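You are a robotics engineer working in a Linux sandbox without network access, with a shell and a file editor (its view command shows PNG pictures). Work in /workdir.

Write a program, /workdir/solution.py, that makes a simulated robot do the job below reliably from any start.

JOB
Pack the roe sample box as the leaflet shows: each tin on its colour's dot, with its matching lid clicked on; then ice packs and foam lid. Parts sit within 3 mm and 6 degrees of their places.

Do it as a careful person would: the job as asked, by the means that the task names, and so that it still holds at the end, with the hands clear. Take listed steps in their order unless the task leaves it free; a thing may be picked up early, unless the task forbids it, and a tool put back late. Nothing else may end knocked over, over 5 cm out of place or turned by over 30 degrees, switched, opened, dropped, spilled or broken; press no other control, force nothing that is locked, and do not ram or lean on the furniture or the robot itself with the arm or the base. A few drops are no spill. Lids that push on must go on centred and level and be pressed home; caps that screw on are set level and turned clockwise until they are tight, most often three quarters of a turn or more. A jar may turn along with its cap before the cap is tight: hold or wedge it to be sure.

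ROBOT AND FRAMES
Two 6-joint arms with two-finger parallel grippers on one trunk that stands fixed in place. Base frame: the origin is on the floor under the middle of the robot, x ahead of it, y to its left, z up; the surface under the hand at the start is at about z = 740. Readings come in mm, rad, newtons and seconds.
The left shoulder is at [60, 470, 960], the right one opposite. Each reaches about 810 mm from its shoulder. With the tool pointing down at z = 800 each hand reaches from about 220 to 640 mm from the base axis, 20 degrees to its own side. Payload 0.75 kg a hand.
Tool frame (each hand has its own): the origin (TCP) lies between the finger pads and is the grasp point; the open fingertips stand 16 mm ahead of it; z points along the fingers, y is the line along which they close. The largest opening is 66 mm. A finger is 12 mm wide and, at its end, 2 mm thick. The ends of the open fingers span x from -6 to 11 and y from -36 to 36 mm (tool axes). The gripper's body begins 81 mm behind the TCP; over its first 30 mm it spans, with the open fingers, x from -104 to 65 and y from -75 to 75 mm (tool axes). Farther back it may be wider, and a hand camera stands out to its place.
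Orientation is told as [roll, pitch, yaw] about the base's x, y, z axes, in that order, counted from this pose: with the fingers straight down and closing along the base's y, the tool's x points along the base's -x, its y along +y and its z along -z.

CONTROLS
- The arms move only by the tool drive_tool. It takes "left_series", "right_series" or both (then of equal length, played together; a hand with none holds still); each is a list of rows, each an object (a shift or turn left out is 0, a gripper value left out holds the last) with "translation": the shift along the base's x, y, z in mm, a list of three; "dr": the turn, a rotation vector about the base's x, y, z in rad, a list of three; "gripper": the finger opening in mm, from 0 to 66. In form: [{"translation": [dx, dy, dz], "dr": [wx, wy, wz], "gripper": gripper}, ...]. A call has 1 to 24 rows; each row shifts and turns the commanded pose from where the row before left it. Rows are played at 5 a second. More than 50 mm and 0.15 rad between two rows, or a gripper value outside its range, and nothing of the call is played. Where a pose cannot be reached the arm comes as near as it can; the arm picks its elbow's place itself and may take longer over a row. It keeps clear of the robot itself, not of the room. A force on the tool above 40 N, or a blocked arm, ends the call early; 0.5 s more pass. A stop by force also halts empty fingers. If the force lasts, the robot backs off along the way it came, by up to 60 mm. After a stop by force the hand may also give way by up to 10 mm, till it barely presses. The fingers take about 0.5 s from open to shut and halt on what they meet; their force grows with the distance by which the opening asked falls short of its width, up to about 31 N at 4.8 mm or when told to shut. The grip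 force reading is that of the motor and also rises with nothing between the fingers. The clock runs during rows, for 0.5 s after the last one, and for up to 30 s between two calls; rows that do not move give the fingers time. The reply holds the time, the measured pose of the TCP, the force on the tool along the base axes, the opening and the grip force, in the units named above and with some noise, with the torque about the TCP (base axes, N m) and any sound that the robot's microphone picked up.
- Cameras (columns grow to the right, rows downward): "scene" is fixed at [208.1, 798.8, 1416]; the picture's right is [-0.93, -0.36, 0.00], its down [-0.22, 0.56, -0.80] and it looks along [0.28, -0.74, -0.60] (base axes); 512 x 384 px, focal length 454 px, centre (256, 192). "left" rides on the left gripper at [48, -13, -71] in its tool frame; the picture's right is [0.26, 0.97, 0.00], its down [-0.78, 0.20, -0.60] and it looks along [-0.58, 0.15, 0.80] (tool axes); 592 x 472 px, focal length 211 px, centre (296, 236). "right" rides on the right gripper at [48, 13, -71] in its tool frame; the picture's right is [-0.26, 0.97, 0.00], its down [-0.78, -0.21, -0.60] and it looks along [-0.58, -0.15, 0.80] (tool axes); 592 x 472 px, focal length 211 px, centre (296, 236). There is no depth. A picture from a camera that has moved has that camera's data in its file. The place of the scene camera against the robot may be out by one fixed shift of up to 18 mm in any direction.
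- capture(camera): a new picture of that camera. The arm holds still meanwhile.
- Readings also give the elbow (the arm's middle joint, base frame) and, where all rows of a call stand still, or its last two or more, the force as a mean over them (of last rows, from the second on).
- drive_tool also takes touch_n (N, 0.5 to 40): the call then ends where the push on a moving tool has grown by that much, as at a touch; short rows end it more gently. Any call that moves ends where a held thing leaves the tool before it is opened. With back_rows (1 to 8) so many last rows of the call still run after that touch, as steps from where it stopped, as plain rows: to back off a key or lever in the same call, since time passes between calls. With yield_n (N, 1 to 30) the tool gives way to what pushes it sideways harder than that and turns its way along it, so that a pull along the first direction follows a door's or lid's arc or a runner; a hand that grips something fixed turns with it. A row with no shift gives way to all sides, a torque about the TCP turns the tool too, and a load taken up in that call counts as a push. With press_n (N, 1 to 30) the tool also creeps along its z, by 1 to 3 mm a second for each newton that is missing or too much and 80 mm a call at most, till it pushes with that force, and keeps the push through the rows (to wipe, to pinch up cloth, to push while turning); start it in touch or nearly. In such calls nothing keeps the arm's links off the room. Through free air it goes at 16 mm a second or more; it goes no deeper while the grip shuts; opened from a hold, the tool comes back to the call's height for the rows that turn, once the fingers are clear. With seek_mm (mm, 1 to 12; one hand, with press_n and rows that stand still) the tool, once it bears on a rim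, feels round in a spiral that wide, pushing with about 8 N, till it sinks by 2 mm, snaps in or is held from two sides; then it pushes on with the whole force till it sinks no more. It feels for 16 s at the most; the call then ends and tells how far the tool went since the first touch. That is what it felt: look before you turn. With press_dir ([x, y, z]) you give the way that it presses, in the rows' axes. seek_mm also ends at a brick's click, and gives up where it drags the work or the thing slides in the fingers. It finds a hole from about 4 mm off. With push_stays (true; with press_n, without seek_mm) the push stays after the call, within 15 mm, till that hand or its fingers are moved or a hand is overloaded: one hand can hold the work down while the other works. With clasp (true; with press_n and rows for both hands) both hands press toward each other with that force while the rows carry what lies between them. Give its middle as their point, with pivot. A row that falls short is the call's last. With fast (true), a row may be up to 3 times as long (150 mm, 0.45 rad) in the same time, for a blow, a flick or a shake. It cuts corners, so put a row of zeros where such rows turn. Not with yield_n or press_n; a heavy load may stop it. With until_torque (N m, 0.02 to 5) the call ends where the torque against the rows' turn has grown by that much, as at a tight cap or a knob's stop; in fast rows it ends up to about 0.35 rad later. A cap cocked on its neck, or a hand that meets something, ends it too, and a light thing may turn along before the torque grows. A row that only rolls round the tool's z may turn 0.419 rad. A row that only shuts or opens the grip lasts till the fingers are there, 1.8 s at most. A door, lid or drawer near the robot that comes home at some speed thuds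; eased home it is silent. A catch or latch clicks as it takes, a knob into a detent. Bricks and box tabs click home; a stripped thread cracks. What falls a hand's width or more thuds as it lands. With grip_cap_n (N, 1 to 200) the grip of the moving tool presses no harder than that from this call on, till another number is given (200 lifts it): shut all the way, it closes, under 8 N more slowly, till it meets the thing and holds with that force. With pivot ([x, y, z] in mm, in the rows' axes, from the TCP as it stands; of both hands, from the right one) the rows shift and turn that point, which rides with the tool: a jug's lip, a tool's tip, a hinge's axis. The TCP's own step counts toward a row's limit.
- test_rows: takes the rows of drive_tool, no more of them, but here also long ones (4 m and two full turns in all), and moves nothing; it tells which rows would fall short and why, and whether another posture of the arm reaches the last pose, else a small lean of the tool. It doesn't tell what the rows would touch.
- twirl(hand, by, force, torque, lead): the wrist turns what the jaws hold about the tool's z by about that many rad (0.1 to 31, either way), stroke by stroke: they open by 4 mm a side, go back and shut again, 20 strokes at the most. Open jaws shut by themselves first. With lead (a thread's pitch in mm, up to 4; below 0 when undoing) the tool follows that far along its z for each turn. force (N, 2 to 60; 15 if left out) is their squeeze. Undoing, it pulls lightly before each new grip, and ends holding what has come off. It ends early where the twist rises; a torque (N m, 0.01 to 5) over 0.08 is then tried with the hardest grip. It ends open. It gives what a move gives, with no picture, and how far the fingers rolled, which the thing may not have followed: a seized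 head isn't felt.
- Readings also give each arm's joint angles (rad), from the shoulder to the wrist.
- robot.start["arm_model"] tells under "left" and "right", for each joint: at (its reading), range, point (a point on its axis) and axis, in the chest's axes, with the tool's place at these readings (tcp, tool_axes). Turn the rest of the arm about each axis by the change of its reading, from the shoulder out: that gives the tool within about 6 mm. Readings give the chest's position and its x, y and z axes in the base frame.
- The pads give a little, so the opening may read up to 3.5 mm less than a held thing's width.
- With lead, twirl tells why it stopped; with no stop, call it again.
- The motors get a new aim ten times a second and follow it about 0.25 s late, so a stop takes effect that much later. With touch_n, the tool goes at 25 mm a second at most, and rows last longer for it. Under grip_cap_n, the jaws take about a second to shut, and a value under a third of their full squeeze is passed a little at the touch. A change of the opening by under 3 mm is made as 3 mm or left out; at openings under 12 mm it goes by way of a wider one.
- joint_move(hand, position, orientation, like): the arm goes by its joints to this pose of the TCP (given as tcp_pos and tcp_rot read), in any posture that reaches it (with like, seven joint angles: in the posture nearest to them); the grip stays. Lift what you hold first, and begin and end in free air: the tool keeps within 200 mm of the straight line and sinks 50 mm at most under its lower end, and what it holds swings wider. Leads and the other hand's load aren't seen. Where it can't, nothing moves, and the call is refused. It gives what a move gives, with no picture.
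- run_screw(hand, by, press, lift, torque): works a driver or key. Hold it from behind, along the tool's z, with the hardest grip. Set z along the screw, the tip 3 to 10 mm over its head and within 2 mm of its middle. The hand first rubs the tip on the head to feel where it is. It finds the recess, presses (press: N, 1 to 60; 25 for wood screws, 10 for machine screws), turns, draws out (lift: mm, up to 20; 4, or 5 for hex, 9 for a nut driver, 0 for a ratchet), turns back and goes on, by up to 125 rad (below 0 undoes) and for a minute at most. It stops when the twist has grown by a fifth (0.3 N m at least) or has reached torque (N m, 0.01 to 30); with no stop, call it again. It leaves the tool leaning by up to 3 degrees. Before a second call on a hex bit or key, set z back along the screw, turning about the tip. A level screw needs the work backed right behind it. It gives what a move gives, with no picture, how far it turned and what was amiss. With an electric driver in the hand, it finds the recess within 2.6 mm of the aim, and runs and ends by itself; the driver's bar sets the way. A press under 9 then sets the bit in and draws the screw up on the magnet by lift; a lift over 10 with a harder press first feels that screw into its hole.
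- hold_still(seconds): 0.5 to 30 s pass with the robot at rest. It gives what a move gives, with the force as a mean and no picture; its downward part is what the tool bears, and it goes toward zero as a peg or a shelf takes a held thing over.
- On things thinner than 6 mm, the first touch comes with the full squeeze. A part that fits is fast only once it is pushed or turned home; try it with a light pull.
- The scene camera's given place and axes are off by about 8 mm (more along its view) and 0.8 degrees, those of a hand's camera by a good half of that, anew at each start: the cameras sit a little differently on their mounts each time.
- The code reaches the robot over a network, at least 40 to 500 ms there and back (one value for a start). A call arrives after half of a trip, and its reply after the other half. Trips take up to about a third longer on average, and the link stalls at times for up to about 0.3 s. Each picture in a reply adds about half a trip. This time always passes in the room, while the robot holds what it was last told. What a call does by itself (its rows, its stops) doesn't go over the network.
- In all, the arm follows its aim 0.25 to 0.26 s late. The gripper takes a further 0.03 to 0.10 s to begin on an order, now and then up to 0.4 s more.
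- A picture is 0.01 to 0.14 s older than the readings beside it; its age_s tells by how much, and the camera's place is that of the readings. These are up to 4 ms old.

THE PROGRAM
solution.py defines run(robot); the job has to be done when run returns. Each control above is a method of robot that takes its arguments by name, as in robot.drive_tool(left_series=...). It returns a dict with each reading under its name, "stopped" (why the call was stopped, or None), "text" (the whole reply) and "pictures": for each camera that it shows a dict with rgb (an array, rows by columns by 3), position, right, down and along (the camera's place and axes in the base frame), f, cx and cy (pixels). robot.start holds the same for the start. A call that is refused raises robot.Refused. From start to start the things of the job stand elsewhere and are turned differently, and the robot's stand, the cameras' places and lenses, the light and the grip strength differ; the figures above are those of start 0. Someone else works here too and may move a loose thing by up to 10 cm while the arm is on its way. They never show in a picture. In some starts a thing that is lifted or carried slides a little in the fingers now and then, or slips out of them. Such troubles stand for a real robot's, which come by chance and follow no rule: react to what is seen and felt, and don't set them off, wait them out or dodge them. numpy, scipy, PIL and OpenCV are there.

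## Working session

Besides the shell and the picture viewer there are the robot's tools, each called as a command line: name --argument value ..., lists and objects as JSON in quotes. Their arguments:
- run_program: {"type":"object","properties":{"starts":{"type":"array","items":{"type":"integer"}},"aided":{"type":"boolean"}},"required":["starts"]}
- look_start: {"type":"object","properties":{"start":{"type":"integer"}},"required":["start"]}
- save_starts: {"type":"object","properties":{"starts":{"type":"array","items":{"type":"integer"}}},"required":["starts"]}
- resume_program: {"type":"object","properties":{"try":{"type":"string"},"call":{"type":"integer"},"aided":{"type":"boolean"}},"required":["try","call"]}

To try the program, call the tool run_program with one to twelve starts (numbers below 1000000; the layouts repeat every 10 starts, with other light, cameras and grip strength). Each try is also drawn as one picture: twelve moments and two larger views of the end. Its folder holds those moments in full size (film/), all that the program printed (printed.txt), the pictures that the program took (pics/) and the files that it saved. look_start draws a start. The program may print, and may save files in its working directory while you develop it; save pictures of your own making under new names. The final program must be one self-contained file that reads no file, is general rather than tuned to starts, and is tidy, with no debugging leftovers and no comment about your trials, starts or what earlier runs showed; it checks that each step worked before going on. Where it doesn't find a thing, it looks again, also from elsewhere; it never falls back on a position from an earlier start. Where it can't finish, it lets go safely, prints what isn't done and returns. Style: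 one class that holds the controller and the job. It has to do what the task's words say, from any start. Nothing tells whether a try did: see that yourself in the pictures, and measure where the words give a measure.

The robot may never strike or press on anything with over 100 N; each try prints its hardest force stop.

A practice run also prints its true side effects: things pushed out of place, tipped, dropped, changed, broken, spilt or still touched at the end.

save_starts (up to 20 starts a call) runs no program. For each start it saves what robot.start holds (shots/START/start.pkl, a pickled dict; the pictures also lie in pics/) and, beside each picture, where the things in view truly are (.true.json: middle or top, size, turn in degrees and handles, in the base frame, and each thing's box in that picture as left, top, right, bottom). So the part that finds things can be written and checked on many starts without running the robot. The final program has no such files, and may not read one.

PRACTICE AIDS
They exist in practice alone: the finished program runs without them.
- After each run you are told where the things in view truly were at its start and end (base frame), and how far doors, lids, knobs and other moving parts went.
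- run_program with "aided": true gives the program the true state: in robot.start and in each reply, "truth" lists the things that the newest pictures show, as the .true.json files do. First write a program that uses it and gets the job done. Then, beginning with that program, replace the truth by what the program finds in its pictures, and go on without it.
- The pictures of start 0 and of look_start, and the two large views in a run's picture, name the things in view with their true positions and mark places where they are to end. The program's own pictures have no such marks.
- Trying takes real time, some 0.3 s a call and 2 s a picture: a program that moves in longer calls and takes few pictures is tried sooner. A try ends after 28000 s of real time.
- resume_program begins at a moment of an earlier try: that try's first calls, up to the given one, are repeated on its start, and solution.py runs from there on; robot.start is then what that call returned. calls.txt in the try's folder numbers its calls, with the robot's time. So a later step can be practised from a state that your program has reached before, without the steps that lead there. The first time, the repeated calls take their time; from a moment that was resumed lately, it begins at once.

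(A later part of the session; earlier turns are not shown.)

```bash
cd /workdir && sed -n 481,940p solution.py
```

```text
        The search begins at start, or at the guess; prior is the covariance of the step from the guess.
        Wide searches go by a mask that is low on the thing: by an ice pack's blue, or by view.backdrop if there is one.
        """
        hidden = self.cover_up(view) if hidden is None else hidden
        backdrop = self.soften(~self.colours(view)[1]) if kind.startswith("pack") else view.backdrop
        weight = np.linalg.inv(prior)
        step = between(guess, guess if start is None else start)
        result = Record(prior=prior, spread=prior, share=0.0, count=0, shown=0.0)
        for reach in reaches:
            place = nudge(guess, step)
            coarse = backdrop is not None and reach > 2
            edges = self.outline(kind, carry(inverse(place), view.camera[:3, 3]), not coarse)
            points = carry(place, edges[:, :3])
            pixels = self.project(view, points)
            along = self.project(view, points + 0.1 * edges[:, 3:6] @ place[:3, :3].T) - pixels
            normals = np.c_[-along[:, 1], along[:, 0]] / (np.linalg.norm(along, axis=1, keepdims=True) + 1e-9)
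            shown = ((pixels > reach + 2) & (pixels < np.array(hidden.shape[::-1]) - reach - 3)).all(1)
            shown &= (self.sample(hidden, pixels, 1)[:, 0] == 0) & (carry(inverse(view.camera), points)[:, 2] > 15)
            if shown.sum() < 12:
                result.share, result.count = 0.0, 0
                break
            points, pixels, normals = points[shown], pixels[shown], normals[shown]
            offsets, strength = self.find_edges(backdrop if coarse else view.rgb, pixels, normals, edges[shown, 6], reach)
            strong = strength > 8
            slopes = np.stack([((self.project(view, points + move) - pixels) * normals).sum(1) / size
                               for move, size in [(0.01 * e, 0.01) for e in np.eye(3)]
                               + [(1e-4 * np.cross(e, points - place[:3, 3]), 1e-4) for e in np.eye(3)]], 1)
            change, noise = np.zeros(6), max(0.6, 0.35 * reach)
            for scale in (reach, reach / 2, reach / 4, reach / 4, reach / 6, reach / 6):
                trust = strong / (1 + ((offsets - slopes @ change) / max(scale, 0.4)) ** 2) ** 2 / noise ** 2
                spread = np.linalg.inv(slopes.T * trust @ slopes + weight)
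                change = spread @ (slopes.T * trust @ offsets - weight @ step)
            step = step + change
            good = strong & (abs(offsets - slopes @ change) < 0.6)
            result.spread, result.share, result.count, result.shown = spread, good.mean(), good.sum(), shown.mean()
        result.step, result.pose, result.surprise = step, nudge(guess, step), np.sqrt(step @ weight @ step)
        return result

    # ------------------------------------------------------------------ finding things

    def calibrate_camera(self, hand, views):
        """White balance, by what is brightest and least green, and the camera's true place, by the open fingers' outline."""
        pixels = np.vstack([view.rgb[::4, ::4].reshape(-1, 3) for view in views])
        pixels = pixels[pixels.max(1) < 250]
        whiteness = pixels.min(1) - 4 * abs(pixels @ [0.5, -1, 0.5])
        white = np.median(pixels[whiteness > np.percentile(whiteness, 97)], 0)
        gain = (white.mean() / white).astype(np.float32)
        self.balance[hand] = self.balance[hand] * gain
        for view in views:
            view.rgb = view.rgb * gain
        stack = np.stack([view.rgb for view in views])
        bright = np.sort(stack.max(3), 0)[-2]
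        blend = Record(**{**vars(views[0]), "camera": self.given_mount[hand], "rgb": stack.mean(0),
                          "backdrop": cv2.GaussianBlur(4 * np.clip(bright, 60, 100), (0, 0), 1.0)})
        prior = play_about(np.eye(4), blend.camera[:3, 3], [8.0] * 3 + [0.006] * 3)
        fit = self.fit(blend, "fingers", np.eye(4), prior, (45, 30, 15, 8, 4, 2, 2), hidden=0 * bright.astype(np.uint8))
        self.mount[hand] = inverse(fit.pose) @ self.given_mount[hand]
        return fit.share > 0.6

    def disc(self, inner, outer):
        steps = np.arange(-int(outer / CELL) - 1, int(outer / CELL) + 2) * CELL
        radius = np.hypot(*np.meshgrid(steps, steps))
        kernel = ((radius >= inner) & (radius <= outer)).astype(np.float32)
        return kernel / kernel.sum()

    def spot_box(self, view):
        """The box's rough pose by its six dots, and how clearly they show (0 to 6)."""
        high, low = view.rgb.max(2) + 4, view.rgb.min(2) + 4
        pale = (low > 0.72 * high) & (low > 0.4 * np.percentile(low, 98))
        shown = self.cover_up(view) == 0
        dotted = ~pale & shown & (view.rgb[..., 0] > 0.7 * view.rgb[..., 1])
        dots = (cv2.filter2D(self.from_above(view, dotted, TABLE + BOX_FLOOR), -1, self.disc(0, 13))
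                * cv2.filter2D(self.from_above(view, pale, TABLE + BOX_FLOOR), -1, self.disc(21, 38)) ** 2)
        dots = cv2.GaussianBlur(dots, (0, 0), 1.0)
        best = (0.0, np.eye(4))
        for angle in np.radians(np.arange(-135, -44, 2)):
            shifts = (np.array(POCKETS) @ turn("z", angle)[:2, :2].T / CELL).round().astype(int)
            score = sum(np.roll(dots, tuple(-shift), (0, 1)) for shift in shifts)
            cell = np.unravel_index(score.argmax(), score.shape)
            if score[cell] > best[0]:
                best = (score[cell], pose(self.grid[cell] + [0, 0, TABLE], turn("z", angle)))
        return best

    def sight_box(self, view, start=None):
        """Calibrate the arm by the box and by the tins in it. Gives whether enough of them showed."""
        hand = self.carried(view)
        marks, seen = [("box", hand + self.packed())], False
        if any(step.done and step.kind in ROUND for step in self.steps):
            marks.insert(0, ("contents", hand + [solid for solid in self.packed() if solid[0] not in ROUND]))
        for kind, solids in marks:
            hidden = self.cover_up(view, solids)
            fits = [self.sight(view, kind, self.box_pose(), reaches, start, hidden)
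                    for reaches in ((10, 7, 4, 3, 2, 1.5), (4, 2, 1.5))]
            fit = max(fits, key=lambda one: one.count)
            if fit.count >= (20 if self.steps else 50) and fit.share > 0.5 and fit.surprise < 8:
                self.learn(view, fit)
                seen = True
        return seen

    def loosen_box(self):
        """The box has some play between its stops: a touch may have shifted it."""
        self.spread[-3:, -3:] += np.diag([2.0, 2.0, 0.012]) ** 2

    def prepare(self, view):
        """Sort a picture's pixels: by colour, and by what the hand and the box hide."""
        view.masks = self.colours(view)
        view.hidden = self.cover_up(view, self.carried(view))
        view.boxed = self.cover_up(view, self.carried(view) + [("box", self.box_pose())])

    def sight_standing(self, view, kind, guess, search):
        """Fit a thing that stands on the table, within so many mm of a guess."""
        table, blue, pale = view.masks
        view.backdrop = self.soften(~pale if kind == "cover" else table | blue | (view.boxed > 0))
        span = np.clip(search / self.range_to(view, guess) * view.f / 100, 4, 24)
        rough = self.sight(view, kind, guess, (round(span), round(span * 0.7), 3), hidden=view.boxed).pose
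        view.backdrop = None
        eye, middle = carry(inverse(self.box_pose()), [view.camera[:3, 3], guess[:3, 3]])[:, :2]
        before_box = (np.minimum(abs(middle), eye * np.sign(middle)) > SIZE["box"][:2]).any()
        hidden = view.hidden if before_box else view.boxed
        fit = max((self.sight(view, kind, guess, reaches, start, hidden)
                   for start, reaches in ((rough, (2, 1.5)), (rough, (5, 3, 2, 1.5)), (guess, (4, 2, 1.5)))),
                  key=lambda one: one.count * (one.surprise < 6))
        fit.kind, fit.colour = kind, self.colour_of(view, kind, fit.pose, hidden) if kind in ROUND else None
        least = 0.2 if kind == "cover" else 0.4
        fit.sound = fit.share > (0.5 if kind == "tin" else 0.62) and fit.shown > least and fit.surprise < 6
        return fit

    def sight_thing(self, view, kind, guess, search=6.0):
        """The same, but what is taken for a tin may turn out to be a lid that stands farther off."""
        fits = [self.sight_standing(view, kind, guess, search)]
        if kind == "tin":
            ray = carry(fits[0].pose, [0, 0, SIZE["tin"][2]]) - view.camera[:3, 3]
            shift = ray * (SIZE["lid"][2] - SIZE["tin"][2]) / ray[2]
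            fits.append(self.sight_standing(view, "lid", upright(pose(shift) @ fits[0].pose, TABLE), search))
        return max(fits, key=lambda one: one.sound * one.share)

    def below(self, view, slant):
        """The cells of the grid that a camera sees steeply."""
        eye = view.camera[:3, 3]
        return np.linalg.norm(self.grid[..., :2] - eye[:2], axis=2) < slant * (eye[2] - TABLE)

    def spot_table(self, views):
        """The part of the grid that is surely table: what most steep views agree on, and all between."""
        ayes, votes = np.zeros((2, *self.bare.shape))
        for view in views:
            shown = self.below(view, 0.9) & (self.from_above(view, view.boxed == 0, TABLE) > 0.5)
            ayes += shown & (self.from_above(view, view.masks[0], TABLE) > 0.5)
            votes += shown
        agreed = ((ayes >= 2) & (ayes > 0.7 * votes)).astype(np.uint8)
        agreed = cv2.morphologyEx(agreed, cv2.MORPH_OPEN, np.ones((9, 9))) | self.footprint("box", self.box_pose(), 40)
        labels = cv2.connectedComponents(agreed)[1]
        largest = labels == 1 + np.bincount(labels.ravel())[1:].argmax()
        return cv2.fillConvexPoly(0 * agreed, cv2.convexHull(cv2.findNonZero(largest.astype(np.uint8))), 1) > 0

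    def spot_things(self, view):
        """The tins, lids and ice packs that stand on the table in a picture."""
        table, blue, _ = view.masks
        shown = view.boxed == 0
        steep = self.below(view, 1.6)
        solid, guesses = ~table & ~blue & shown, []
        for kind in ROUND:
            radius, _, height = SIZE[kind]
            foot = np.minimum(*(self.from_above(view, solid | ~shown, TABLE + z, 1) for z in (height / 2, height)))
            around = np.maximum(*(self.from_above(view, ~solid & shown, TABLE + z) for z in (0, height)))
            filled = cv2.filter2D(foot, -1, self.disc(0, radius - 1))
            score = filled + cv2.filter2D(around, -1, self.disc(radius + 1, radius + 7))
            top = cv2.filter2D(self.from_above(view, solid, TABLE + height), -1, self.disc(0, radius))
            score *= (filled > 0.8) & (top > 0.7) & steep
            for cell in np.argwhere((score > 1.3) & (score == cv2.dilate(score, np.ones((17, 17))))):
                guesses.append((kind, pose(self.grid[tuple(cell)] + [0, 0, TABLE])))
        foot = (self.from_above(view, blue & shown, TABLE + SIZE["pack"][2])
                * self.from_above(view, blue | ~shown, TABLE + 10, 1) > 0.5) & steep
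        count, labels = cv2.connectedComponents(cv2.morphologyEx(foot.astype(np.uint8), cv2.MORPH_CLOSE, np.ones((3, 3))))
        for label in range(1, count):
            middle, sides, angle = cv2.minAreaRect(self.grid[labels == label][:, :2].astype(np.float32))
            if 95 < max(sides) < 150 and 10 < min(sides) < 45:
                guesses.append(("pack", pose([*middle, TABLE], turn("z", np.radians(angle + 90 * (sides[1] > sides[0]))))))
        found = []
        for fit in sorted((self.sight_thing(view, *guess) for guess in guesses), key=lambda one: -one.share):
            whole = fit.kind == "pack" or fit.shown > 0.6 and (fit.colour or fit.kind == "lid")
            if fit.sound and whole and all(distance(fit.pose, other.pose) > 28 for other in found):
                found.append(fit)
        return found

    def take_stock(self, view):
        """Bring the list of things on the table up to date with a picture."""
        self.prepare(view)
        table, _, pale = (mask & (view.boxed == 0) for mask in view.masks)
        self.bare |= self.from_above(view, table, TABLE) > 0.5
        self.pale |= self.from_above(view, pale, TABLE + SIZE["cover"][2]) > 0.5
        for thing in self.things:
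            middle = ring(0, 0, SIZE[thing.kind][2] / 2, 8, 12)[:, :3]
            if (self.sample(table.astype(np.float32), self.project(view, carry(thing.pose, middle))) > 0.5).all():
                thing.doubt += 1 / self.range_to(view, thing.pose) ** 2
        for fit in self.spot_things(view):
            self.enter(view, fit)
        self.things = [thing for thing in self.things if thing.doubt < 0.3 * thing.weight]

    def enter(self, view, fit):
        """Add a sighting to the list. Records that stand on the same spot are one thing."""
        same = [thing for thing in self.things if thing.kind != "cover"
                and distance(thing.pose, fit.pose) < (42 if (thing.kind in ROUND) == (fit.kind in ROUND) else 28)]
        if not same:
            same = [Record(votes=Counter(), weight=0.0, doubt=0.0)]
            self.things += same
        thing, *others = sorted(same, key=lambda one: -one.weight)
        for other in others:
            thing.votes += other.votes
            self.forget(other)
        self.note(thing, view, fit)

    def stand(self, thing, place):
        """List a thing that has come to stand on the table."""
        self.bare &= ~self.footprint(thing.kind, upright(place, TABLE))
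        self.things.append(Record(kind=thing.kind, colour=thing.colour, pose=upright(place, TABLE), weight=0.05, doubt=0.0,
                                  votes=Counter({(thing.kind, thing.colour): 0.1})))

    def forget(self, thing):
        self.things = [other for other in self.things if other is not thing]

    @staticmethod
    def range_to(view, place):
        return np.linalg.norm(view.camera[:3, 3] - place[:3, 3]) / 100

    def note(self, thing, view, fit):
        """Take a sighting into a thing's record: a near one counts for more, and so does a late one."""
        weight = 2 * fit.share ** 4 * (fit.shown / self.range_to(view, fit.pose)) ** 2
        first = all(kind != fit.kind for kind, _ in thing.votes)
        thing.votes[fit.kind, fit.colour] += weight if fit.colour or fit.kind not in ROUND else weight / 100
        thing.kind, thing.colour = thing.votes.most_common(1)[0][0]
        if thing.kind == fit.kind and (weight > 0.6 * thing.weight or first):
            thing.pose, thing.weight = upright(fit.pose, TABLE), min(weight, 0.1)
        thing.doubt = 0.0

    def sight_held(self, view):
        """Measure how the held thing sits in the fingers, where it may have slid. Gives whether it was found.

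        A long thing's outline hardly tells of a shift along its length, and its weight doesn't pull that way.
        """
        held, tool = self.held, view.camera @ inverse(self.mount[view.hand])
        guess, along = tool @ held.pose, 1.5 if held.kind in ROUND else 0.15

        def attempt(play, reaches, slide=0, pitch=0):
            prior = play_about(guess, tool[:3, 3], [along * play, 0.6, 1.5 * play, 0.012, 0.04 * play, 0.012])
            start = raised(tool @ pose([0, 0, TIP], turn("y", pitch)) @ pose([0, 0, -TIP]) @ held.pose, -slide)
            return self.fit(view, held.kind, guess, prior, reaches, start)

        near = attempt(1, (4, 2, 1.5))
        fits = [attempt(4, (6, 4, 2, 1.5), slide, pitch) for slide in (-3, 0, 3, 6, 9) for pitch in (0, -0.1, 0.1, -0.22, 0.22)]
        best = max([near] + fits, key=lambda one: one.share ** 3 * one.count * (1.4 if one is near else 1))
        if best.share > 0.5:
            held.pose = inverse(tool) @ best.pose
        return best.share > 0.5

    def sight_seated(self, view, step):
        """Measure where a thing has come to rest in the box, by its top. Gives its pose in the box, or None."""
        guess = self.box_pose() @ step.seat
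        prior = np.diag(np.square([3, 3, 4, 0.08, 0.08, 0.001 if step.kind in ROUND else 0.03]))
        searches, least = ((3, 2, 1.5), (8, 4, 2, 1.5)), 0.6
        if step.kind == "cover":
            searches, least = searches + ((30, 16, 8, 4, 2, 1.5),), 0.88
        fits = [self.fit(view, step.kind + " top", guess, prior, reaches, raised(guess, height))
                for height in (0, step.gate / 2, step.gate) for reaches in searches]
        fit = max(fits, key=lambda one: one.count)
        return inverse(self.box_pose()) @ fit.pose if fit.share > least and fit.count > 24 else None

    def packed(self):
        """What is in the box, as a list of solids."""
        return [(step.kind, self.box_pose() @ step.found) for step in self.steps if step.found is not None]

    def known(self, without=None):
        """What is in the box and on the table, as a list of solids."""
        return self.packed() + [(thing.kind, thing.pose) for thing in self.things if thing is not without]

    def carried(self, view):
        """What the hand holds in a picture, as a list of solids."""
        if self.held is None or self.held.hand != view.hand:
            return []
        return [(self.held.kind, view.camera @ inverse(self.mount[view.hand]) @ self.held.pose)]

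    def spot_cover(self, views):
        """Find the foam lid as a pale oblong on the table, and the leaflet as what else is pale behind the box."""
        pale = self.pale & ~self.bare
        signs = pale - 1.5 * self.bare.astype(np.float32)
        steps = np.arange(-84, 85) * CELL
        best = (0.0, None)
        for angle in np.radians(np.arange(0, 180, 3)):
            along, across = abs(np.tensordot(turn("z", -angle)[:2, :2], np.meshgrid(steps, steps, indexing="ij"), 1))
            outside = np.maximum(along - SIZE["cover"][0], across - SIZE["cover"][1])
            inner, border = (outside < -4).astype(np.float32), ((outside > 4) & (outside < 20)).astype(np.float32)
            score = cv2.filter2D(signs, -1, inner / inner.sum() - 0.5 * border / border.sum(), borderType=cv2.BORDER_CONSTANT)
            cell = np.unravel_index(score.argmax(), score.shape)
            if score[cell] > best[0]:
                best = (score[cell], pose(self.grid[cell] + [0, 0, TABLE], turn("z", angle)))
        self.things = [thing for thing in self.things if thing.kind != "cover"]
        if best[0] > 0.8:
            cover = Record(kind="cover", colour=None, pose=best[1], votes=Counter(), weight=0.01, doubt=0.0)
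            self.things.append(cover)
            pale &= ~self.footprint("cover", cover.pose, 40)
            for view in views:
                fit = self.sight_thing(view, "cover", best[1], 15)
                if fit.sound and fit.shown > 0.6:
                    self.note(cover, view, fit)
        pale &= self.grid[..., 0] > self.box_pose()[0, 3] + SIZE["box"][1] + 30
        sheet = cv2.morphologyEx(pale.astype(np.uint8), cv2.MORPH_CLOSE, np.ones((9, 9)))
        sheet = cv2.morphologyEx(sheet, cv2.MORPH_OPEN, np.ones((25, 25)))
        self.leaflet = np.minimum(LEAFLET_SLOPE * CELL * cv2.distanceTransform(sheet, cv2.DIST_L2, 3), LEAFLET_HEIGHT)

    def footprint(self, kind, place, margin=0.0):
        """The cells of the grid under a thing."""
        along, across = np.moveaxis(abs((self.grid - place[:3, 3]) @ place[:3, :2]), -1, 0)
        a, b, _ = SIZE[kind]
        return np.hypot(along, across) < a + margin if kind in ROUND else (along < a + margin) & (across < b + margin)

    # ------------------------------------------------------------------ moving

    def keep_readings(self, reply):
        self.reply = reply
        self.snaps += "snap" in reply["text"]
        for hand in HANDS:
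            turned = Rotation.from_euler("xyz", reply[hand + "_tcp_rot"]).as_matrix()
            self.read[hand] = pose(reply[hand + "_tcp_pos"], turned) @ TOOL_DOWN
            self.opening[hand] = reply[hand + "_opening"]

    def play(self, hand, rows, **options):
        """Play rows, in as many calls as they need. Gives the reason for a stop, or None."""
        for first in range(0, len(rows), 24):
            self.keep_readings(self.robot.drive_tool(**{hand + "_series": rows[first:first + 24]}, **options))
            if self.reply["stopped"]:
                self.slack[hand] = np.zeros(6)
                break
        if self.slipped():
            raise RuntimeError("it slipped out of the fingers")
        return self.reply["stopped"]

    def slipped(self):
        return self.held is not None and self.opening[self.held.hand] < GRASP[self.held.kind][1] - 6

    @staticmethod
    def rows(start, end):
        step = between(start, end)
        count = int(max(np.linalg.norm(step[:3]) / 45, np.linalg.norm(step[3:]) / 0.14)) + 1
        return [{"translation": (step[:3] / count).tolist(), "dr": (step[3:] / count).tolist()}] * count

    def follow(self, hand, path, rest=0, **options):
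        """Lead the tool through true poses, taking up the slack of each joint that turns back."""
        before, taken = self.read[hand], self.slack[hand]
        joints, rows = self.joints_for(hand, before), []
        for goal in path:
            ahead = self.joints_for(hand, self.read_pose(hand, goal))
            self.slack[hand] = np.clip(self.slack[hand] + 3 * (ahead - joints), -SLACK, SLACK)
            aim = self.forward(hand, ahead + self.slack[hand] - taken)
            rows += self.rows(before, aim)
            joints, before = ahead, aim
        return self.play(hand, rows + [{}] * rest, **options)

    def straight(self, start, end, stride):
        step = between(start, end)
        count = int(max(np.linalg.norm(step[:3]), 300 * np.linalg.norm(step[3:])) / stride) + 1
        return [nudge(start, step * k / count) for k in range(1, count + 1)]

    def swing(self, hand, start, end, stride=35):
        """A path round the shoulder's axis, on which the held thing stays level."""
        def polar(tool):
            x, y, _ = tool[:3, 3] - self.shoulder[hand]
            bearing = np.arctan2(y, x)
            twist = wrap(np.arctan2(-tool[0, 1], tool[1, 1]) - bearing)
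            rest = Rotation.from_matrix(turn("z", -bearing - twist) @ tool[:3, :3] @ TOOL_DOWN[:3, :3]).as_rotvec()
            return np.r_[np.hypot(x, y), tool[2, 3], bearing, twist, rest]

        first, last = polar(start), polar(end)
        scale = np.r_[1, 1, max(first[0], last[0]), [280] * 4]
        path, count = [], int(np.linalg.norm((last - first) * scale) / stride) + 1
        for radius, z, bearing, twist, *rest in np.linspace(first, last, count + 1)[1:]:
            x, y, _ = self.shoulder[hand] + radius * turn("z", bearing)[:, 0]
            path.append(pose([x, y, z], turn("z", bearing + twist) @ Rotation.from_rotvec(rest).as_matrix()) @ TOOL_DOWN)
        return path

    def detour(self, hand, path):
        """The path, bent toward the robot if it comes near the leaflet, and up if the wrist would straighten and flip over."""
        points = self.gripper_points(self.opening[hand])
        if self.held and self.held.hand == hand:
            points = np.vstack([points, carry(self.held.pose, self.rim(self.held.kind))])
        bulge, ways = abs(np.sin(np.linspace(0, np.pi, len(path) + 1)))[1:] ** 0.7, []
        for up, back in product((0, 60, 120, 180, 240), (0, 40, 80)):
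            tools = np.array([pose([-back * b, 0, (up + back / 2) * b]) @ tool for b, tool in zip(bulge, path)])
            gaps = self.clearance(np.vstack([carry(tool, points) for tool in tools]), [PLINTH]).reshape(len(tools), -1).min(1)
            risk = (np.maximum(20 - gaps, 0) ** 2).sum() + 400 * np.isinf(self.strain(hand, tools)).sum()
            risk += 4000 * np.maximum(0.33 - self.joints_for(hand, tools)[:, 4], 0).sum()
            ways.append((risk + 2 * up, tools))
            if risk == 0:
                break
        return list(min(ways, key=lambda way: way[0])[1])

    def glide(self, hand, goal, stride=12, **options):
        return self.follow(hand, self.straight(self.tool(hand), goal, stride), **options)

    def lower(self, hand, goal):
        """Bring the fingers over a pose and then down to it, by the readings. Gives whether they got there."""
        for _ in range(12):
            miss = between(self.tool(hand), goal)[:3]
            aside = np.hypot(*miss[:2])
            if aside < 2.8 and miss[2] > -1.5:
                return True
            down = 0 if aside > 4 else np.clip(miss[2], -10, 0)
            if self.push(hand) > 16 or self.creep(hand, [*miss[:2], down]):
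                break
        return False

    def push(self, hand):
        """How hard the tool bears down, the joints' friction included."""
        return self.reply[hand + "_wrist_force"][2]

    def grip(self, hand, opening, **options):
        self.play(hand, [{"gripper": float(opening)}, {}], **options)

    def capture(self, hand):
        return self.make_view(hand, self.robot.capture(camera=hand)["pictures"][hand])

    def look(self, hand):
        view = self.capture(hand)
        self.aim_view(view)
        return view

    def creep(self, hand, shift, **options):
        """A short straight step. It has no turn in it, for the wrist follows small turns badly."""
        read = self.read[hand]
        change = self.joints_for(hand, pose(shift) @ read) - self.joints_for(hand, read)
        self.slack[hand] = np.clip(self.slack[hand] + change, -SLACK, SLACK)
        count = int(np.linalg.norm(shift) / 6) + 1
        return self.play(hand, [{"translation": (np.array(shift) / count).tolist()}] * count, **options)

    def bearing(self, hand, point):
        return np.arctan2(*(point[:2] - self.shoulder[hand][:2])[::-1])

    @staticmethod
    def fingertip(tool):
        """The point with which the closed fingertips bear on something level."""
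        return carry(tool, [0 if abs(tool[2, 0]) < 0.1 else -np.copysign(4.8, tool[2, 0]), 0, TIP])

    def lowest(self, tool):
        """Height of the lowest point of the fingers and of what they hold."""
        points = np.array([[0.0, 0.0, TIP]])
        if self.held:
            a, b, height = SIZE[self.held.kind]
            points = np.vstack([points] + [carry(self.held.pose, corners(a, b, z)) for z in (0, height)])
        return carry(tool, points)[:, 2].min()

    def travel(self, hand, goal):
        """Go up, across and down to a pose, with the other arm out of the way."""
        for other in set(HANDS) - {hand} - self.parked:
            self.park(other)
        self.parked.discard(hand)
        self.cross(hand, goal)

    def cross(self, hand, goal):
        start = self.tool(hand)
        level = CLEAR + (SIZE["cover"][2] if any(kind == "cover" for kind, _ in self.packed()) else 0)
        first, last = (raised(tool, max(level - self.lowest(tool), 0)) for tool in (start, goal))
        if np.linalg.norm(between(start, goal) * [1, 1, 0, 100, 100, 100]) < 15:
```

```bash
cd /workdir && sed -n 941,1400p solution.py
```

```text
            first = last = start if start[2, 3] > goal[2, 3] else goal
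        rise = self.straight(start, first, 20)
        stop = self.follow(hand, rise + rise[-1:] + self.detour(hand, self.swing(hand, first, last)), rest=1)
        self.check_wrist(hand)
        if not stop and last[2, 3] > goal[2, 3] + 1:
            stop = self.glide(hand, goal, rest=1)
        if stop:
            raise RuntimeError(f"the {hand} arm was stopped: {stop}")
        if np.linalg.norm(between(self.tool(hand), goal) * [1, 1, 1, 150, 150, 150]) > 45:
            raise RuntimeError(f"the {hand} arm did not get there")

    def check_wrist(self, hand):
        """The calibration doesn't hold for a wrist that has flipped over on its way: lift it, and turn it back by the joints."""
        waist, *_, roll, pitch, spin = self.reply[hand + "_joint angles"]
        if pitch < 0.08 or abs(roll) > 2.4:
            bent = np.copysign(0.6, pitch)
            for wrist in ((roll, bent, spin), (0, bent, 0), (0, 1.2, 0)):
                now = np.delete(self.reply[hand + "_joint angles"], 2)
                path = [self.forward(hand, joints) for joints in np.linspace(now, [waist, 0.1, 1.5, *wrist], 24)]
                self.play(hand, [row for pair in zip(path, path[1:]) for row in self.rows(*pair)] + [{}])
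            raise RuntimeError("the wrist flipped over")

    def park(self, hand):
        self.cross(hand, pointing([*(self.shoulder[hand][:2] + [290, 0]), TABLE + 240], 0, 0))
        self.parked.add(hand)

    def push_direction(self, hand):
        """The way to shift the aim so that the soft arm pushes straight down, in mm for each newton."""
        tip = carry(self.read[hand], [0, 0, TIP])
        frames = self.links(hand, self.joints_for(hand, self.read[hand]))[1:]
        levers = np.array([np.cross(axes[:, k], tip - origin) for (origin, axes), k in zip(frames, (2, 1, 1, 0, 1, 0))])
        return -levers.T @ (levers[:, 2] / STIFFNESS) / 1000

    # ------------------------------------------------------------------ planning

    @staticmethod
    def gripper_points(opening):
        """Points on the outside of the gripper, in the tool's frame."""
        points = []
        for back in (0, 6, 12, 18, 26, 40, 56, 72):
            inner, outer, thick = np.minimum([4.8 + 0.35 * back, 4.8 + 0.21 * back, 2.4 + 0.4 * back], [25, 20, 28])
            for side in (-1, 1):
                points += [(x * inner, side * (opening / 2 + 0.1 * back), TIP - back) for x in (-1, 1)]
                points += [(x * outer, side * (opening / 2 + thick), TIP - back) for x in (-1, 0, 1)]
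        points += [(x, y, z) for x in (-25, 25) for y in range(-75, 76, 15) for z in (-72, -110)]
        points += [(x, y, z) for x, z in ((42, -68), (60, -68), (65, -88), (65, -111)) for y in (-24, -8, 8, 24)]
        points += [(x, y, z) for x, z in ((-60, -81), (-85, -81), (-104, -90), (-115, -115)) for y in (-24, 0, 24)]
        return np.array(points + [(x, y, -170) for x in (-35, 35) for y in (-35, 35)], float)

    @staticmethod
    def rim(kind):
        """Points round a thing's underside."""
        a, b, _ = SIZE[kind]
        edges = [ring(0, 0, 0, a, 12)] if kind in ROUND else [line(*corners(a, b, 0)[[k - 1, k]], 9) for k in range(4)]
        return np.vstack(edges)[:, :3]

    def hull(self, kind):
        """Points round a thing's underside and top."""
        return np.vstack([self.rim(kind) + [0, 0, level] for level in (0, SIZE[kind][2])])

    def solids(self, things):
        """The plinth, the box and some things as upright solids: (pose, half length, half width, height, corner radius)."""
        box, (a, b, height) = self.box_pose(), SIZE["box"]
        solids = [PLINTH, (box, a, b, BOX_DECK, 0)]
        for side in (-1, 1):
            solids.append((box @ pose([side * (a - BOX_WALL / 2), 0, 0]), BOX_WALL / 2, b, height, 0))
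            solids.append((box @ pose([0, side * (b - BOX_WALL / 2), 0]), a, BOX_WALL / 2, height, 0))
        for kind, place in things:
            solids.append((place, *SIZE[kind], SIZE[kind][0] if kind in ROUND else 0))
            if kind == "cover":
                solids.append((place, *HANDLE, 0))
        return solids

    def obstacles(self, without=None):
        return self.solids(self.known(without))

    def cells(self, points):
        """The cells of the grid under some points, as an index."""
        return tuple(np.clip(((points[:, :2] - self.grid[0, 0, :2]) / CELL).astype(int), 0, np.array(self.bare.shape) - 1).T)

    def clearance(self, points, solids):
        """How far each point is from the nearest solid or the leaflet; 25 at the most."""
        sheet = self.leaflet[self.cells(points)]
        gaps = np.where(sheet > 0, np.minimum((points[:, 2] - TABLE - sheet) / LEAFLET_SLOPE, 25), 25)
        for place, a, b, height, radius in solids:
            near = (points[:, 2] < place[2, 3] + height + 25) & (abs(points[:, :2] - place[:2, 3]) < np.hypot(a, b) + 25).all(1)
            local = (points[near] - place[:3, 3]) @ place[:3, :3]
            over = abs(local[:, :2]) - [a - radius, b - radius]
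            aside = np.linalg.norm(np.maximum(over, 0), axis=1) + np.minimum(over.max(1), 0) - radius
            above = local[:, 2] - height
            gap = np.hypot(np.maximum(aside, 0), np.maximum(above, 0)) + np.minimum(np.maximum(aside, above), 0)
            gaps[near] = np.minimum(gaps[near], gap)
        return gaps

    def strain(self, hand, tools):
        """How hard each of some poses is for the arm; infinite where it is out of reach."""
        joints = self.joints_for(hand, tools)
        margin = np.minimum(joints - JOINT_LOW, JOINT_HIGH - joints).min(-1)
        stretch = np.maximum(1.3 - joints[..., 2], 0)
        cost = 0.06 / (np.maximum(margin, 0) + 0.04) + 0.2 * (joints[..., 3] ** 2 + joints[..., 5] ** 2) + 6 * stretch ** 2
        return np.where(margin > 0, cost, np.inf)

    def rate(self, hand, places, holds, opening, solids):
        """Cost of the tool's pose for each place of a thing (rows) and each hold on it (columns)."""
        tools = (places[:, None] @ holds[None]).reshape(-1, 4, 4)
        cost = np.maximum(self.strain(hand, tools), self.strain(hand, raised(tools, 85)))
        able = np.isfinite(cost)
        if able.any():
            points = self.gripper_points(opening) @ np.swapaxes(tools[able, :3, :3], 1, 2) + tools[able, None, :3, 3]
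            gaps = self.clearance(points.reshape(-1, 3), solids).reshape(points.shape[:2]).min(1)
            free = (gaps > 0) & (points[..., 2].min(1) > TABLE)
            cost[able] += np.where(free, 10 / (np.maximum(gaps, 0) + 2), np.inf)
        return cost.reshape(len(places), len(holds))

    @staticmethod
    def alike(kind, place, free=False):
        """The poses in which a thing looks the same, or with free, those of any heading."""
        count = 24 if kind in ROUND or free else 2
        return np.array([place @ pose(rotation=turn("z", 2 * np.pi * k / count)) for k in range(count)])

    @staticmethod
    def holds(kind):
        """Ways to take a thing: the tool's poses on it before and after the grip has aligned it, and their costs."""
        tilts = np.radians(np.r_[-55:-34:5, 35:56:5] if kind == FLAT else np.arange(0 if kind in ROUND else -45, 51, 5))
        best = np.pi / 4 if kind == FLAT else 0
        slides = (0, -20, 20, -40, 40) if kind == "pack" else (0,) if kind in ROUND else (0, -15, 15)
        sides = np.radians((0, -8, 8, -16, 16) if kind == "pack" else (0,))
        ways = [(tilt, slide, side) for tilt in tilts for slide in slides for side in sides]
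        ways += [(np.radians(tilt), slide, 0) for tilt, slide in OVERTURNED if kind in ROUND]
        before = [pointing([slide, 0, GRASP[kind][0]], 0, tilt, side) for tilt, slide, side in ways]
        after = [pointing([slide, 0, GRASP[kind][0]], 0, tilt) for tilt, slide, _ in ways]
        costs = [2 * (abs(tilt) - best) ** 2 + abs(slide) / 12 + 40 * abs(side) for tilt, slide, side in ways]
        return np.array(before), np.array(after), np.array(costs)

    def due(self):
        """The open steps of the first kind that isn't all in; among them the order is free."""
        left = [step for step in self.steps if not step.done]
        return [step for step in left if step.kind == left[0].kind]

    def rate_seat(self, hand, step, holds, leeway=0.0):
        """The poses in which a thing can take its seat, and the cost of each of them with each hold.

        With leeway, each finger counts as that much slimmer.
        """
        places = self.alike(step.kind, self.box_pose() @ step.seat)
        return places, self.rate(hand, places, holds, step.opening - 2 * leeway, self.obstacles())

    def seating(self, colour):
        """For each hand, the cost of seating a thing of the kind that is due with each hold."""
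        steps = [step for step in self.due() if step.colour == colour]
        after = self.holds(steps[0].kind)[1]
        return {hand: np.min([self.rate_seat(hand, step, after)[1].min(0) for step in steps], 0) for hand in HANDS}

    def choose_grasp(self, kind, place, solids, seating, opening=None):
        """The best way to take a thing. For a change of grip on the way, a hold that leans a little reaches widest."""
        (before, after, costs), opening = self.holds(kind), opening or GRASP[kind][2]
        relay = self.relay_cost + 20 * (np.arccos(np.clip(-after[:, 2, 2], -1, 1)) - 0.35) ** 2
        places, best = self.alike(kind, place), Record(cost=np.inf, hand=None, direct=False)
        for hand in HANDS:
            total = self.rate(hand, places, before, opening, solids) + costs + np.minimum(seating[hand], relay)
            total += 40 * abs(places[:, 2, 1:2])
            which, way = np.unravel_index(total.argmin(), total.shape)
            if total[which, way] < best.cost:
                best = Record(cost=total[which, way], hand=hand, place=places[which], hold=before[way],
                              opening=opening, draw=None, direct=seating[hand][way] < relay[way])
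        return best

    def choose_draw(self, kind, place, solids, seating):
        """The best way to draw a thing with a fingertip to where it can be taken, or else nearer to an arm.

        A finger that leans far holds badly.
        """
        def remoteness(where):
            return min(np.linalg.norm(where[:2, 3] - self.shoulder[one][:2]) for one in HANDS)

        leans = np.radians(np.mgrid[-40:41:20, 15:61:5, -30:31:10].reshape(3, -1).T)
        best, room = Record(cost=np.inf), min(self.clearance(carry(place, self.rim(kind)), solids).min() - 0.1, 6)
        for start, veer in product(self.alike(kind, place), (0,) if kind in ROUND else (0, -0.12, 0.12, -0.3, 0.3)):
            tip, way = carry(start, DRAW[kind]), -start[:3, :3] @ turn("z", veer)[:, 0]
            holds = {hand: inverse(start) @ np.array([pointing(tip, self.bearing(hand, tip) + twist, tilt, side)
                                                      for twist, tilt, side in leans]) for hand in HANDS}
            costs = {hand: 0 for hand in HANDS}
            for length in range(0, 240, 20):
                end = pose(way * length) @ start
                for hand in HANDS:
                    slant = 80 * np.maximum(0.8 + holds[hand][:, 2, 2], 0)
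                    costs[hand] = np.maximum(costs[hand], 2 * self.rate(hand, end[None], holds[hand], 0, solids)[0] + slant)
                hand = min(HANDS, key=lambda one: costs[one].min())
                cost, rim = costs[hand].min() + length / 40, carry(end, self.rim(kind))
                if cost >= best.cost or self.clearance(rim, solids).min() < room or not self.table[self.cells(rim)].all():
                    break
                gain = remoteness(place) - remoteness(end)
                cost += min(self.choose_grasp(kind, end, solids, seating).cost, 400 - gain if gain > 8 else np.inf)
                if cost < best.cost:
                    best = Record(cost=cost, hand=hand, place=start, hold=holds[hand][costs[hand].argmin()], opening=0,
                                  draw=way * length)
        return best

    def free_spots(self, kind):
        """Points on the bare table, the roomiest of each small square, and how much room each leaves round a thing."""
        bare = cv2.morphologyEx(self.bare.astype(np.uint8), cv2.MORPH_CLOSE, np.ones((5, 5)))
        room = CELL * cv2.distanceTransform(bare & self.table, cv2.DIST_L2, 5)[::2, ::2].ravel()
        points = self.grid[::2, ::2].reshape(-1, 3) + [0, 0, TABLE]
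        grown = [(place, a + 50, b + 50, height, radius + 50) for place, a, b, height, radius in self.obstacles()]
        room = np.minimum(room, self.clearance(points, grown) + 50) - SIZE[kind][1]
        roomy = np.argsort(-room)[:(room > 14).sum()]
        best = roomy[np.unique(points[roomy, :2] // 20, axis=0, return_index=True)[1]]
        return points[best], room[best]

    def stance(self):
        """The held thing's pose on a spot of the table. An ice pack that was taken flat can only be stood on end."""
        if abs(self.held.pose[1, 2]) < 0.7:
            return np.eye(4)
        (length, _, height), end = SIZE["pack"], np.sign(self.held.pose[2, 0])
        return pose([-end * height / 2, 0, length], turn("y", end * np.pi / 2))

    def choose_spot(self):
        """A free spot on the table for the held thing, from which it can best go on to its seat; else where it came from.

        Fingertips that reach a little below the thing are no hindrance: they meet the table first, as when it was taken.
        """
        held, solids, seating, stance = self.held, self.obstacles(), self.seating(self.held.colour), self.stance()
        (points, room), (_, after, hold_costs) = self.free_spots(held.kind), self.holds(held.kind)
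        if not len(points):
            return held.origin @ stance

        def ease(hand, holds):
            facing = np.array([pose(point, turn("z", self.bearing(hand, point))) for point in points])
            tools = (facing[:, None] @ holds).reshape(-1, 4, 4)
            return np.maximum(self.strain(hand, tools), self.strain(hand, raised(tools, 85))).reshape(len(points), -1)

        promise = ease(held.hand, self.alike(held.kind, np.eye(4)) @ stance @ inverse(held.pose)).min(1) + 60 / room
        onward = {hand: hold_costs + np.minimum(seating[hand], self.relay_cost * (1 + (hand == held.hand))) for hand in HANDS}
        promise += np.min([(ease(hand, stance @ after) + onward[hand]).min(1) for hand in HANDS], 0)
        best, tried, rim = (np.inf, held.origin @ stance), 0, self.rim(held.kind)
        for point in points[np.argsort(promise)[:100]]:
            places = self.alike(held.kind, pose(point), free=True) @ stance
            costs = self.rate(held.hand, raised(places, 4), inverse(held.pose)[None], GRASP[held.kind][2], solids)[:, 0]
            costs += [20 / gap if gap > 12 else np.inf for gap in (self.clearance(carry(p, rim), solids).min() for p in places)]
            for which in np.argsort(costs)[:1 if held.kind in ROUND else 8]:
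                if costs[which] < best[0]:
                    grasp = self.choose_grasp(held.kind, places[which], solids, seating)
                    onward = grasp.cost if grasp.direct or grasp.hand != held.hand else min(grasp.cost + self.relay_cost, 200)
                    best = min(best, (costs[which] + onward, places[which]), key=lambda one: one[0])
                    tried += 1
            if tried > 24 and best[0] < RELAY_COST or tried > 100:
                break
        return best[1]

    def viewpoint(self, hand, target, height, twist=0.0):
        """A pose from which the hand's camera has a point in its clear field, as steeply as it can; or None."""
        for tilt in np.radians(np.arange(0, 56, 5)):
            bearing = self.bearing(hand, target) + twist
            tool = pointing([0, 0, 0], bearing, tilt)
            ray = (tool @ self.mount[hand])[:3, :3] @ [0, -0.6, 1]
            tool[:3, 3] = target + ray * height / ray[2] - tool[:3, :3] @ self.mount[hand][:3, 3]
            gaps = self.clearance(carry(tool, self.gripper_points(WIDE)), self.obstacles())
            if self.strain(hand, tool) < 2.5 and gaps.min() > 20:
                return tool
        return None

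    # ------------------------------------------------------------------ looking round

    def sweep(self, hand, shift):
        """Pictures of the table on two arcs round a shoulder, the camera's wide way along the arm."""
        inward, views = (1 if hand == "right" else -1), []
        for radius, twist, bearings in ((430, 1.4, np.linspace(-15, 72, 7)), (545, -1.4, np.linspace(70, -12, 8))):
            for bearing in inward * np.radians(bearings + 6 * shift):
                tip = self.shoulder[hand] + (radius - 25 * abs(shift)) * turn("z", bearing)[:, 0]
                self.travel(hand, pointing([*tip[:2], TABLE + 215], bearing + inward * twist * (-1 if shift else 1), 0))
                views.append(self.capture(hand))
        return views

    def find_box(self, views):
        """Find the box, calibrate both arms by it and read its dots. Gives the further pictures taken."""
        for view in views:
            self.aim_view(view)
            view.score, view.box = self.spot_box(view)
        best = max(views, key=lambda view: view.score)
        if best.score < 1.2:
            raise RuntimeError("the box was not found")
        self.box_found, closer = best.box, []
        for hand in sorted(HANDS, key=lambda one: one != best.hand):
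            for height, twist in ((250, 0.0), (210, 0.45), (190, -0.45)):
                tool = self.viewpoint(hand, carry(self.box_pose(), [0, 0, BOX_DECK]), height, twist)
                if tool is not None:
                    self.travel(hand, tool)
                    closer.append(self.look(hand))
                    closer[-1].score, closer[-1].box = self.spot_box(closer[-1])
        votes, calibrated = {pocket: Counter() for pocket in POCKETS}, set()
        for view in sorted(views + closer, key=lambda view: -view.score):
            self.aim_view(view)
            view.score, box = self.spot_box(view)
            clear = view.score > 1.2 and distance(box, self.box_pose()) < 60
            if (clear or view.hand in calibrated) and self.sight_box(view, box if clear else None):
                calibrated.add(view.hand)
                for pocket in POCKETS:
                    dot = self.box_pose() @ pose([*pocket, BOX_FLOOR])
                    if view.score > 2.5 and view.camera[2, 3] - dot[2, 3] > 1.2 * distance(view.camera, dot):
                        votes[pocket][self.colour_of(view, "dot", dot, self.cover_up(view))] += 1
        self.dots = {pocket: max(COLOURS, key=votes[pocket].__getitem__) for pocket in POCKETS}
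        if Counter(self.dots.values()) != Counter(COLOURS * 2):
            raise RuntimeError("the dots could not be read")
        return closer

    def survey(self, shift):
        """Look over the whole table; the first time, also calibrate cameras and arms, and list the steps."""
        views = []
        if not self.steps:
            self.start_calibration()
        for hand in HANDS:
            if self.opening[hand] < WIDE - 1:
                self.grip(hand, WIDE)
            mine = self.sweep(hand, shift)
            if not self.steps and not self.calibrate_camera(hand, mine):
                raise RuntimeError(f"the {hand} camera could not be calibrated")
            views += mine
        if not self.steps:
            views += self.find_box(views)
        self.bare[:] = self.pale[:] = False
        for view in views:
            self.aim_view(view)
            self.take_stock(view)
        self.spot_cover(views)
        self.table = self.spot_table(views)
        self.steps = self.steps or self.list_steps()

    def list_steps(self):
        """What goes where, in the leaflet's order."""
        seats = [(kind, self.dots[pocket], pose([*pocket, SEAT[kind][0]])) for kind in ROUND for pocket in POCKETS]
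        seats += [("pack", None, pose([x, 0, SEAT["pack"][0]], turn("z", np.pi / 2))) for x in SLOTS]
        seats += [("cover", None, pose([0, 0, SEAT["cover"][0]]))]
        return [Record(kind=kind, colour=colour, seat=seat, gate=SEAT[kind][1], opening=GRASP[kind][1] + SEAT[kind][2],
                       found=None, presses=0, done=False) for kind, colour, seat in seats]

    # ------------------------------------------------------------------ taking and placing

    def look_round(self, point, height=250):
        """Pictures of what is round a point, from four sides."""
        hand = min(HANDS, key=lambda one: abs(np.linalg.norm(point[:2] - self.shoulder[one][:2]) - 450))
        axes, views = turn("z", self.bearing(hand, point)), []
        for out, aside, twist in ((0, -60, -1.1), (-70, 0, 0), (50, 0, 0), (0, 60, 1.1)):
            tool = self.viewpoint(hand, np.r_[point[:2], TABLE] + axes @ [out, aside, 0], height, twist)
            if tool is not None:
                self.travel(hand, tool)
                if self.opening[hand] < WIDE - 1:
                    self.grip(hand, WIDE)
                views.append(self.look(hand))
                self.prepare(views[-1])
        return views

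    def choose_thing(self):
        """Of the things that are due, the one that is easiest to pack, and how to take it. While there is none, look again."""
        due = self.due()
        for shift in (None, 1.0, -1.0):
            if shift:
                self.survey(shift)
            seating = {colour: self.seating(colour) for colour in {step.colour for step in due}}
            for choose in (self.choose_grasp, self.choose_draw):
                ways = [(choose(thing.kind, thing.pose, self.obstacles(thing), seating[thing.colour]), thing)
                        for thing in self.things if thing.kind == due[0].kind and thing.colour in seating]
                if any(grasp.cost < np.inf for grasp, _ in ways):
                    return min(ways, key=lambda way: way[0].cost)
        raise LookupError("none was found within reach")

    def approach(self, grasp, thing, sight):
        """Bring the open fingers down to just above a thing, sighting it again on the way."""
        hand, thing.pose = grasp.hand, grasp.place
        self.travel(hand, raised(thing.pose @ grasp.hold, 75))
        self.grip(hand, WIDE)
        for search, height in ((12, 45), (5, 22), (4, None)):
            thing.pose = sight(self.look(hand), thing, search)
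            if np.isinf(self.rate(hand, thing.pose[None], grasp.hold[None], grasp.opening, self.obstacles(thing))):
                raise RuntimeError("something is in the way")
            if height == 22 and grasp.opening < WIDE:
                self.grip(hand, grasp.opening)
            if height and self.glide(hand, raised(thing.pose @ grasp.hold, height), stride=8, rest=1):
                raise RuntimeError("the fingers met something")

    def sight_again(self, view, thing, search):
        """See a thing on the table again. If it has been moved, bring the list up to date."""
        place, kind, colour = thing.pose, thing.kind, thing.colour
        self.take_stock(view)
        fit = self.sight_thing(view, kind, place, search)
        if fit.sound and fit.kind == kind and fit.colour in (colour, None):
            return upright(self.learn(view, fit), TABLE)
        self.forget(thing)
        if fit.sound:
            self.enter(view, fit)
        else:
            for other in self.look_round(place[:3, 3]):
                self.take_stock(other)
        raise RuntimeError("it was not where it had been seen")

    def pick(self):
        """Take the next thing from the table, or draw it to where it can be taken."""
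        grasp, thing = self.choose_thing()
        if thing.kind == "cover":
            self.inspect(grasp.hand, grasp.hold)
        self.approach(grasp, thing, self.sight_again)
        if grasp.draw is not None:
            self.draw(grasp.hand, thing, grasp.hold, grasp.draw)
            for view in self.look_round(thing.pose[:3, 3]):
                self.take_stock(view)
        else:
            thing.origin, thing.tries = thing.pose, 0
            self.take(grasp.hand, thing, grasp.hold, grasp.opening)
            self.forget(thing)
            self.bare |= self.footprint(thing.kind, thing.pose, 4)

    def draw(self, hand, thing, hold, shift):
        """Bear on a thing with the closed fingertips from just above it, and draw it along the table."""
        tool = thing.pose @ hold
        if not self.lower(hand, raised(pose(carry(thing.pose, DRAW[thing.kind]) - self.fingertip(tool)) @ tool, 2)):
            raise RuntimeError("the fingers did not get onto it")
        bear = {"press_n": 4, "press_dir": [0, 0, -1]}
        self.play(hand, [{}] * 6, **bear)
        self.glide(hand, pose(shift) @ self.tool(hand), stride=8, rest=1, **bear)
        self.glide(hand, raised(self.tool(hand), 60), stride=8, rest=1)
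        thing.pose, thing.weight = pose(shift) @ thing.pose, 0.01

    def take(self, hand, thing, hold, opening):
        """Go down round a thing from just above it, and shut the fingers on it."""
        if not self.lower(hand, thing.pose @ hold):
            raise RuntimeError("the fingers did not get round it")
        self.grip(hand, 0, grip_cap_n=FOAM_GRIP if thing.kind == "cover" else FULL_GRIP)
        if not -4 < self.opening[hand] - GRASP[thing.kind][1] < 1:
            self.grip(hand, opening)
            raise RuntimeError("the grip missed")
        sits = inverse(self.tool(hand)) @ thing.pose
        pitch = np.arctan2(sits[0, 2], -sits[2, 2])
        self.held = Record(hand=hand, kind=thing.kind, colour=thing.colour, origin=thing.origin, tries=thing.tries,
                           pose=pose(sits[:3, 3] * [1, 0, 1], turn("y", -pitch) @ TOOL_DOWN[:3, :3]))

    def carrying(self):
        """The true pose of the held thing."""
        return self.tool(self.held.hand) @ self.held.pose

    def sink(self, goal):
        """Lower the held thing to a pose; gives how far above it something stopped it."""
        self.creep(self.held.hand, between(self.carrying(), goal)[:3])
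        return self.carrying()[2, 3] - goal[2, 3]

    def let_go(self, opening):
        """Open the fingers and draw them off upward. Gives the pose in which the thing was left."""
        hand, place = self.held.hand, self.carrying()
        self.grip(hand, opening)
        self.held = None
        self.glide(hand, raised(self.tool(hand), 45), stride=8, rest=1)
        return place

    def set_down(self):
        """Stand the held thing on the table, where it can be taken in a better way. The hand eases off before it opens."""
        if self.held.kind in ROUND and self.held.pose[2, 2] > -0.3:
            return self.turn_over()
        self.relay_cost = 2 * RELAY_COST
        held, place = self.held, self.choose_spot()
        self.travel(held.hand, raised(place @ inverse(held.pose), 70))
        view = self.look(held.hand)
        self.sight_held(view)
```

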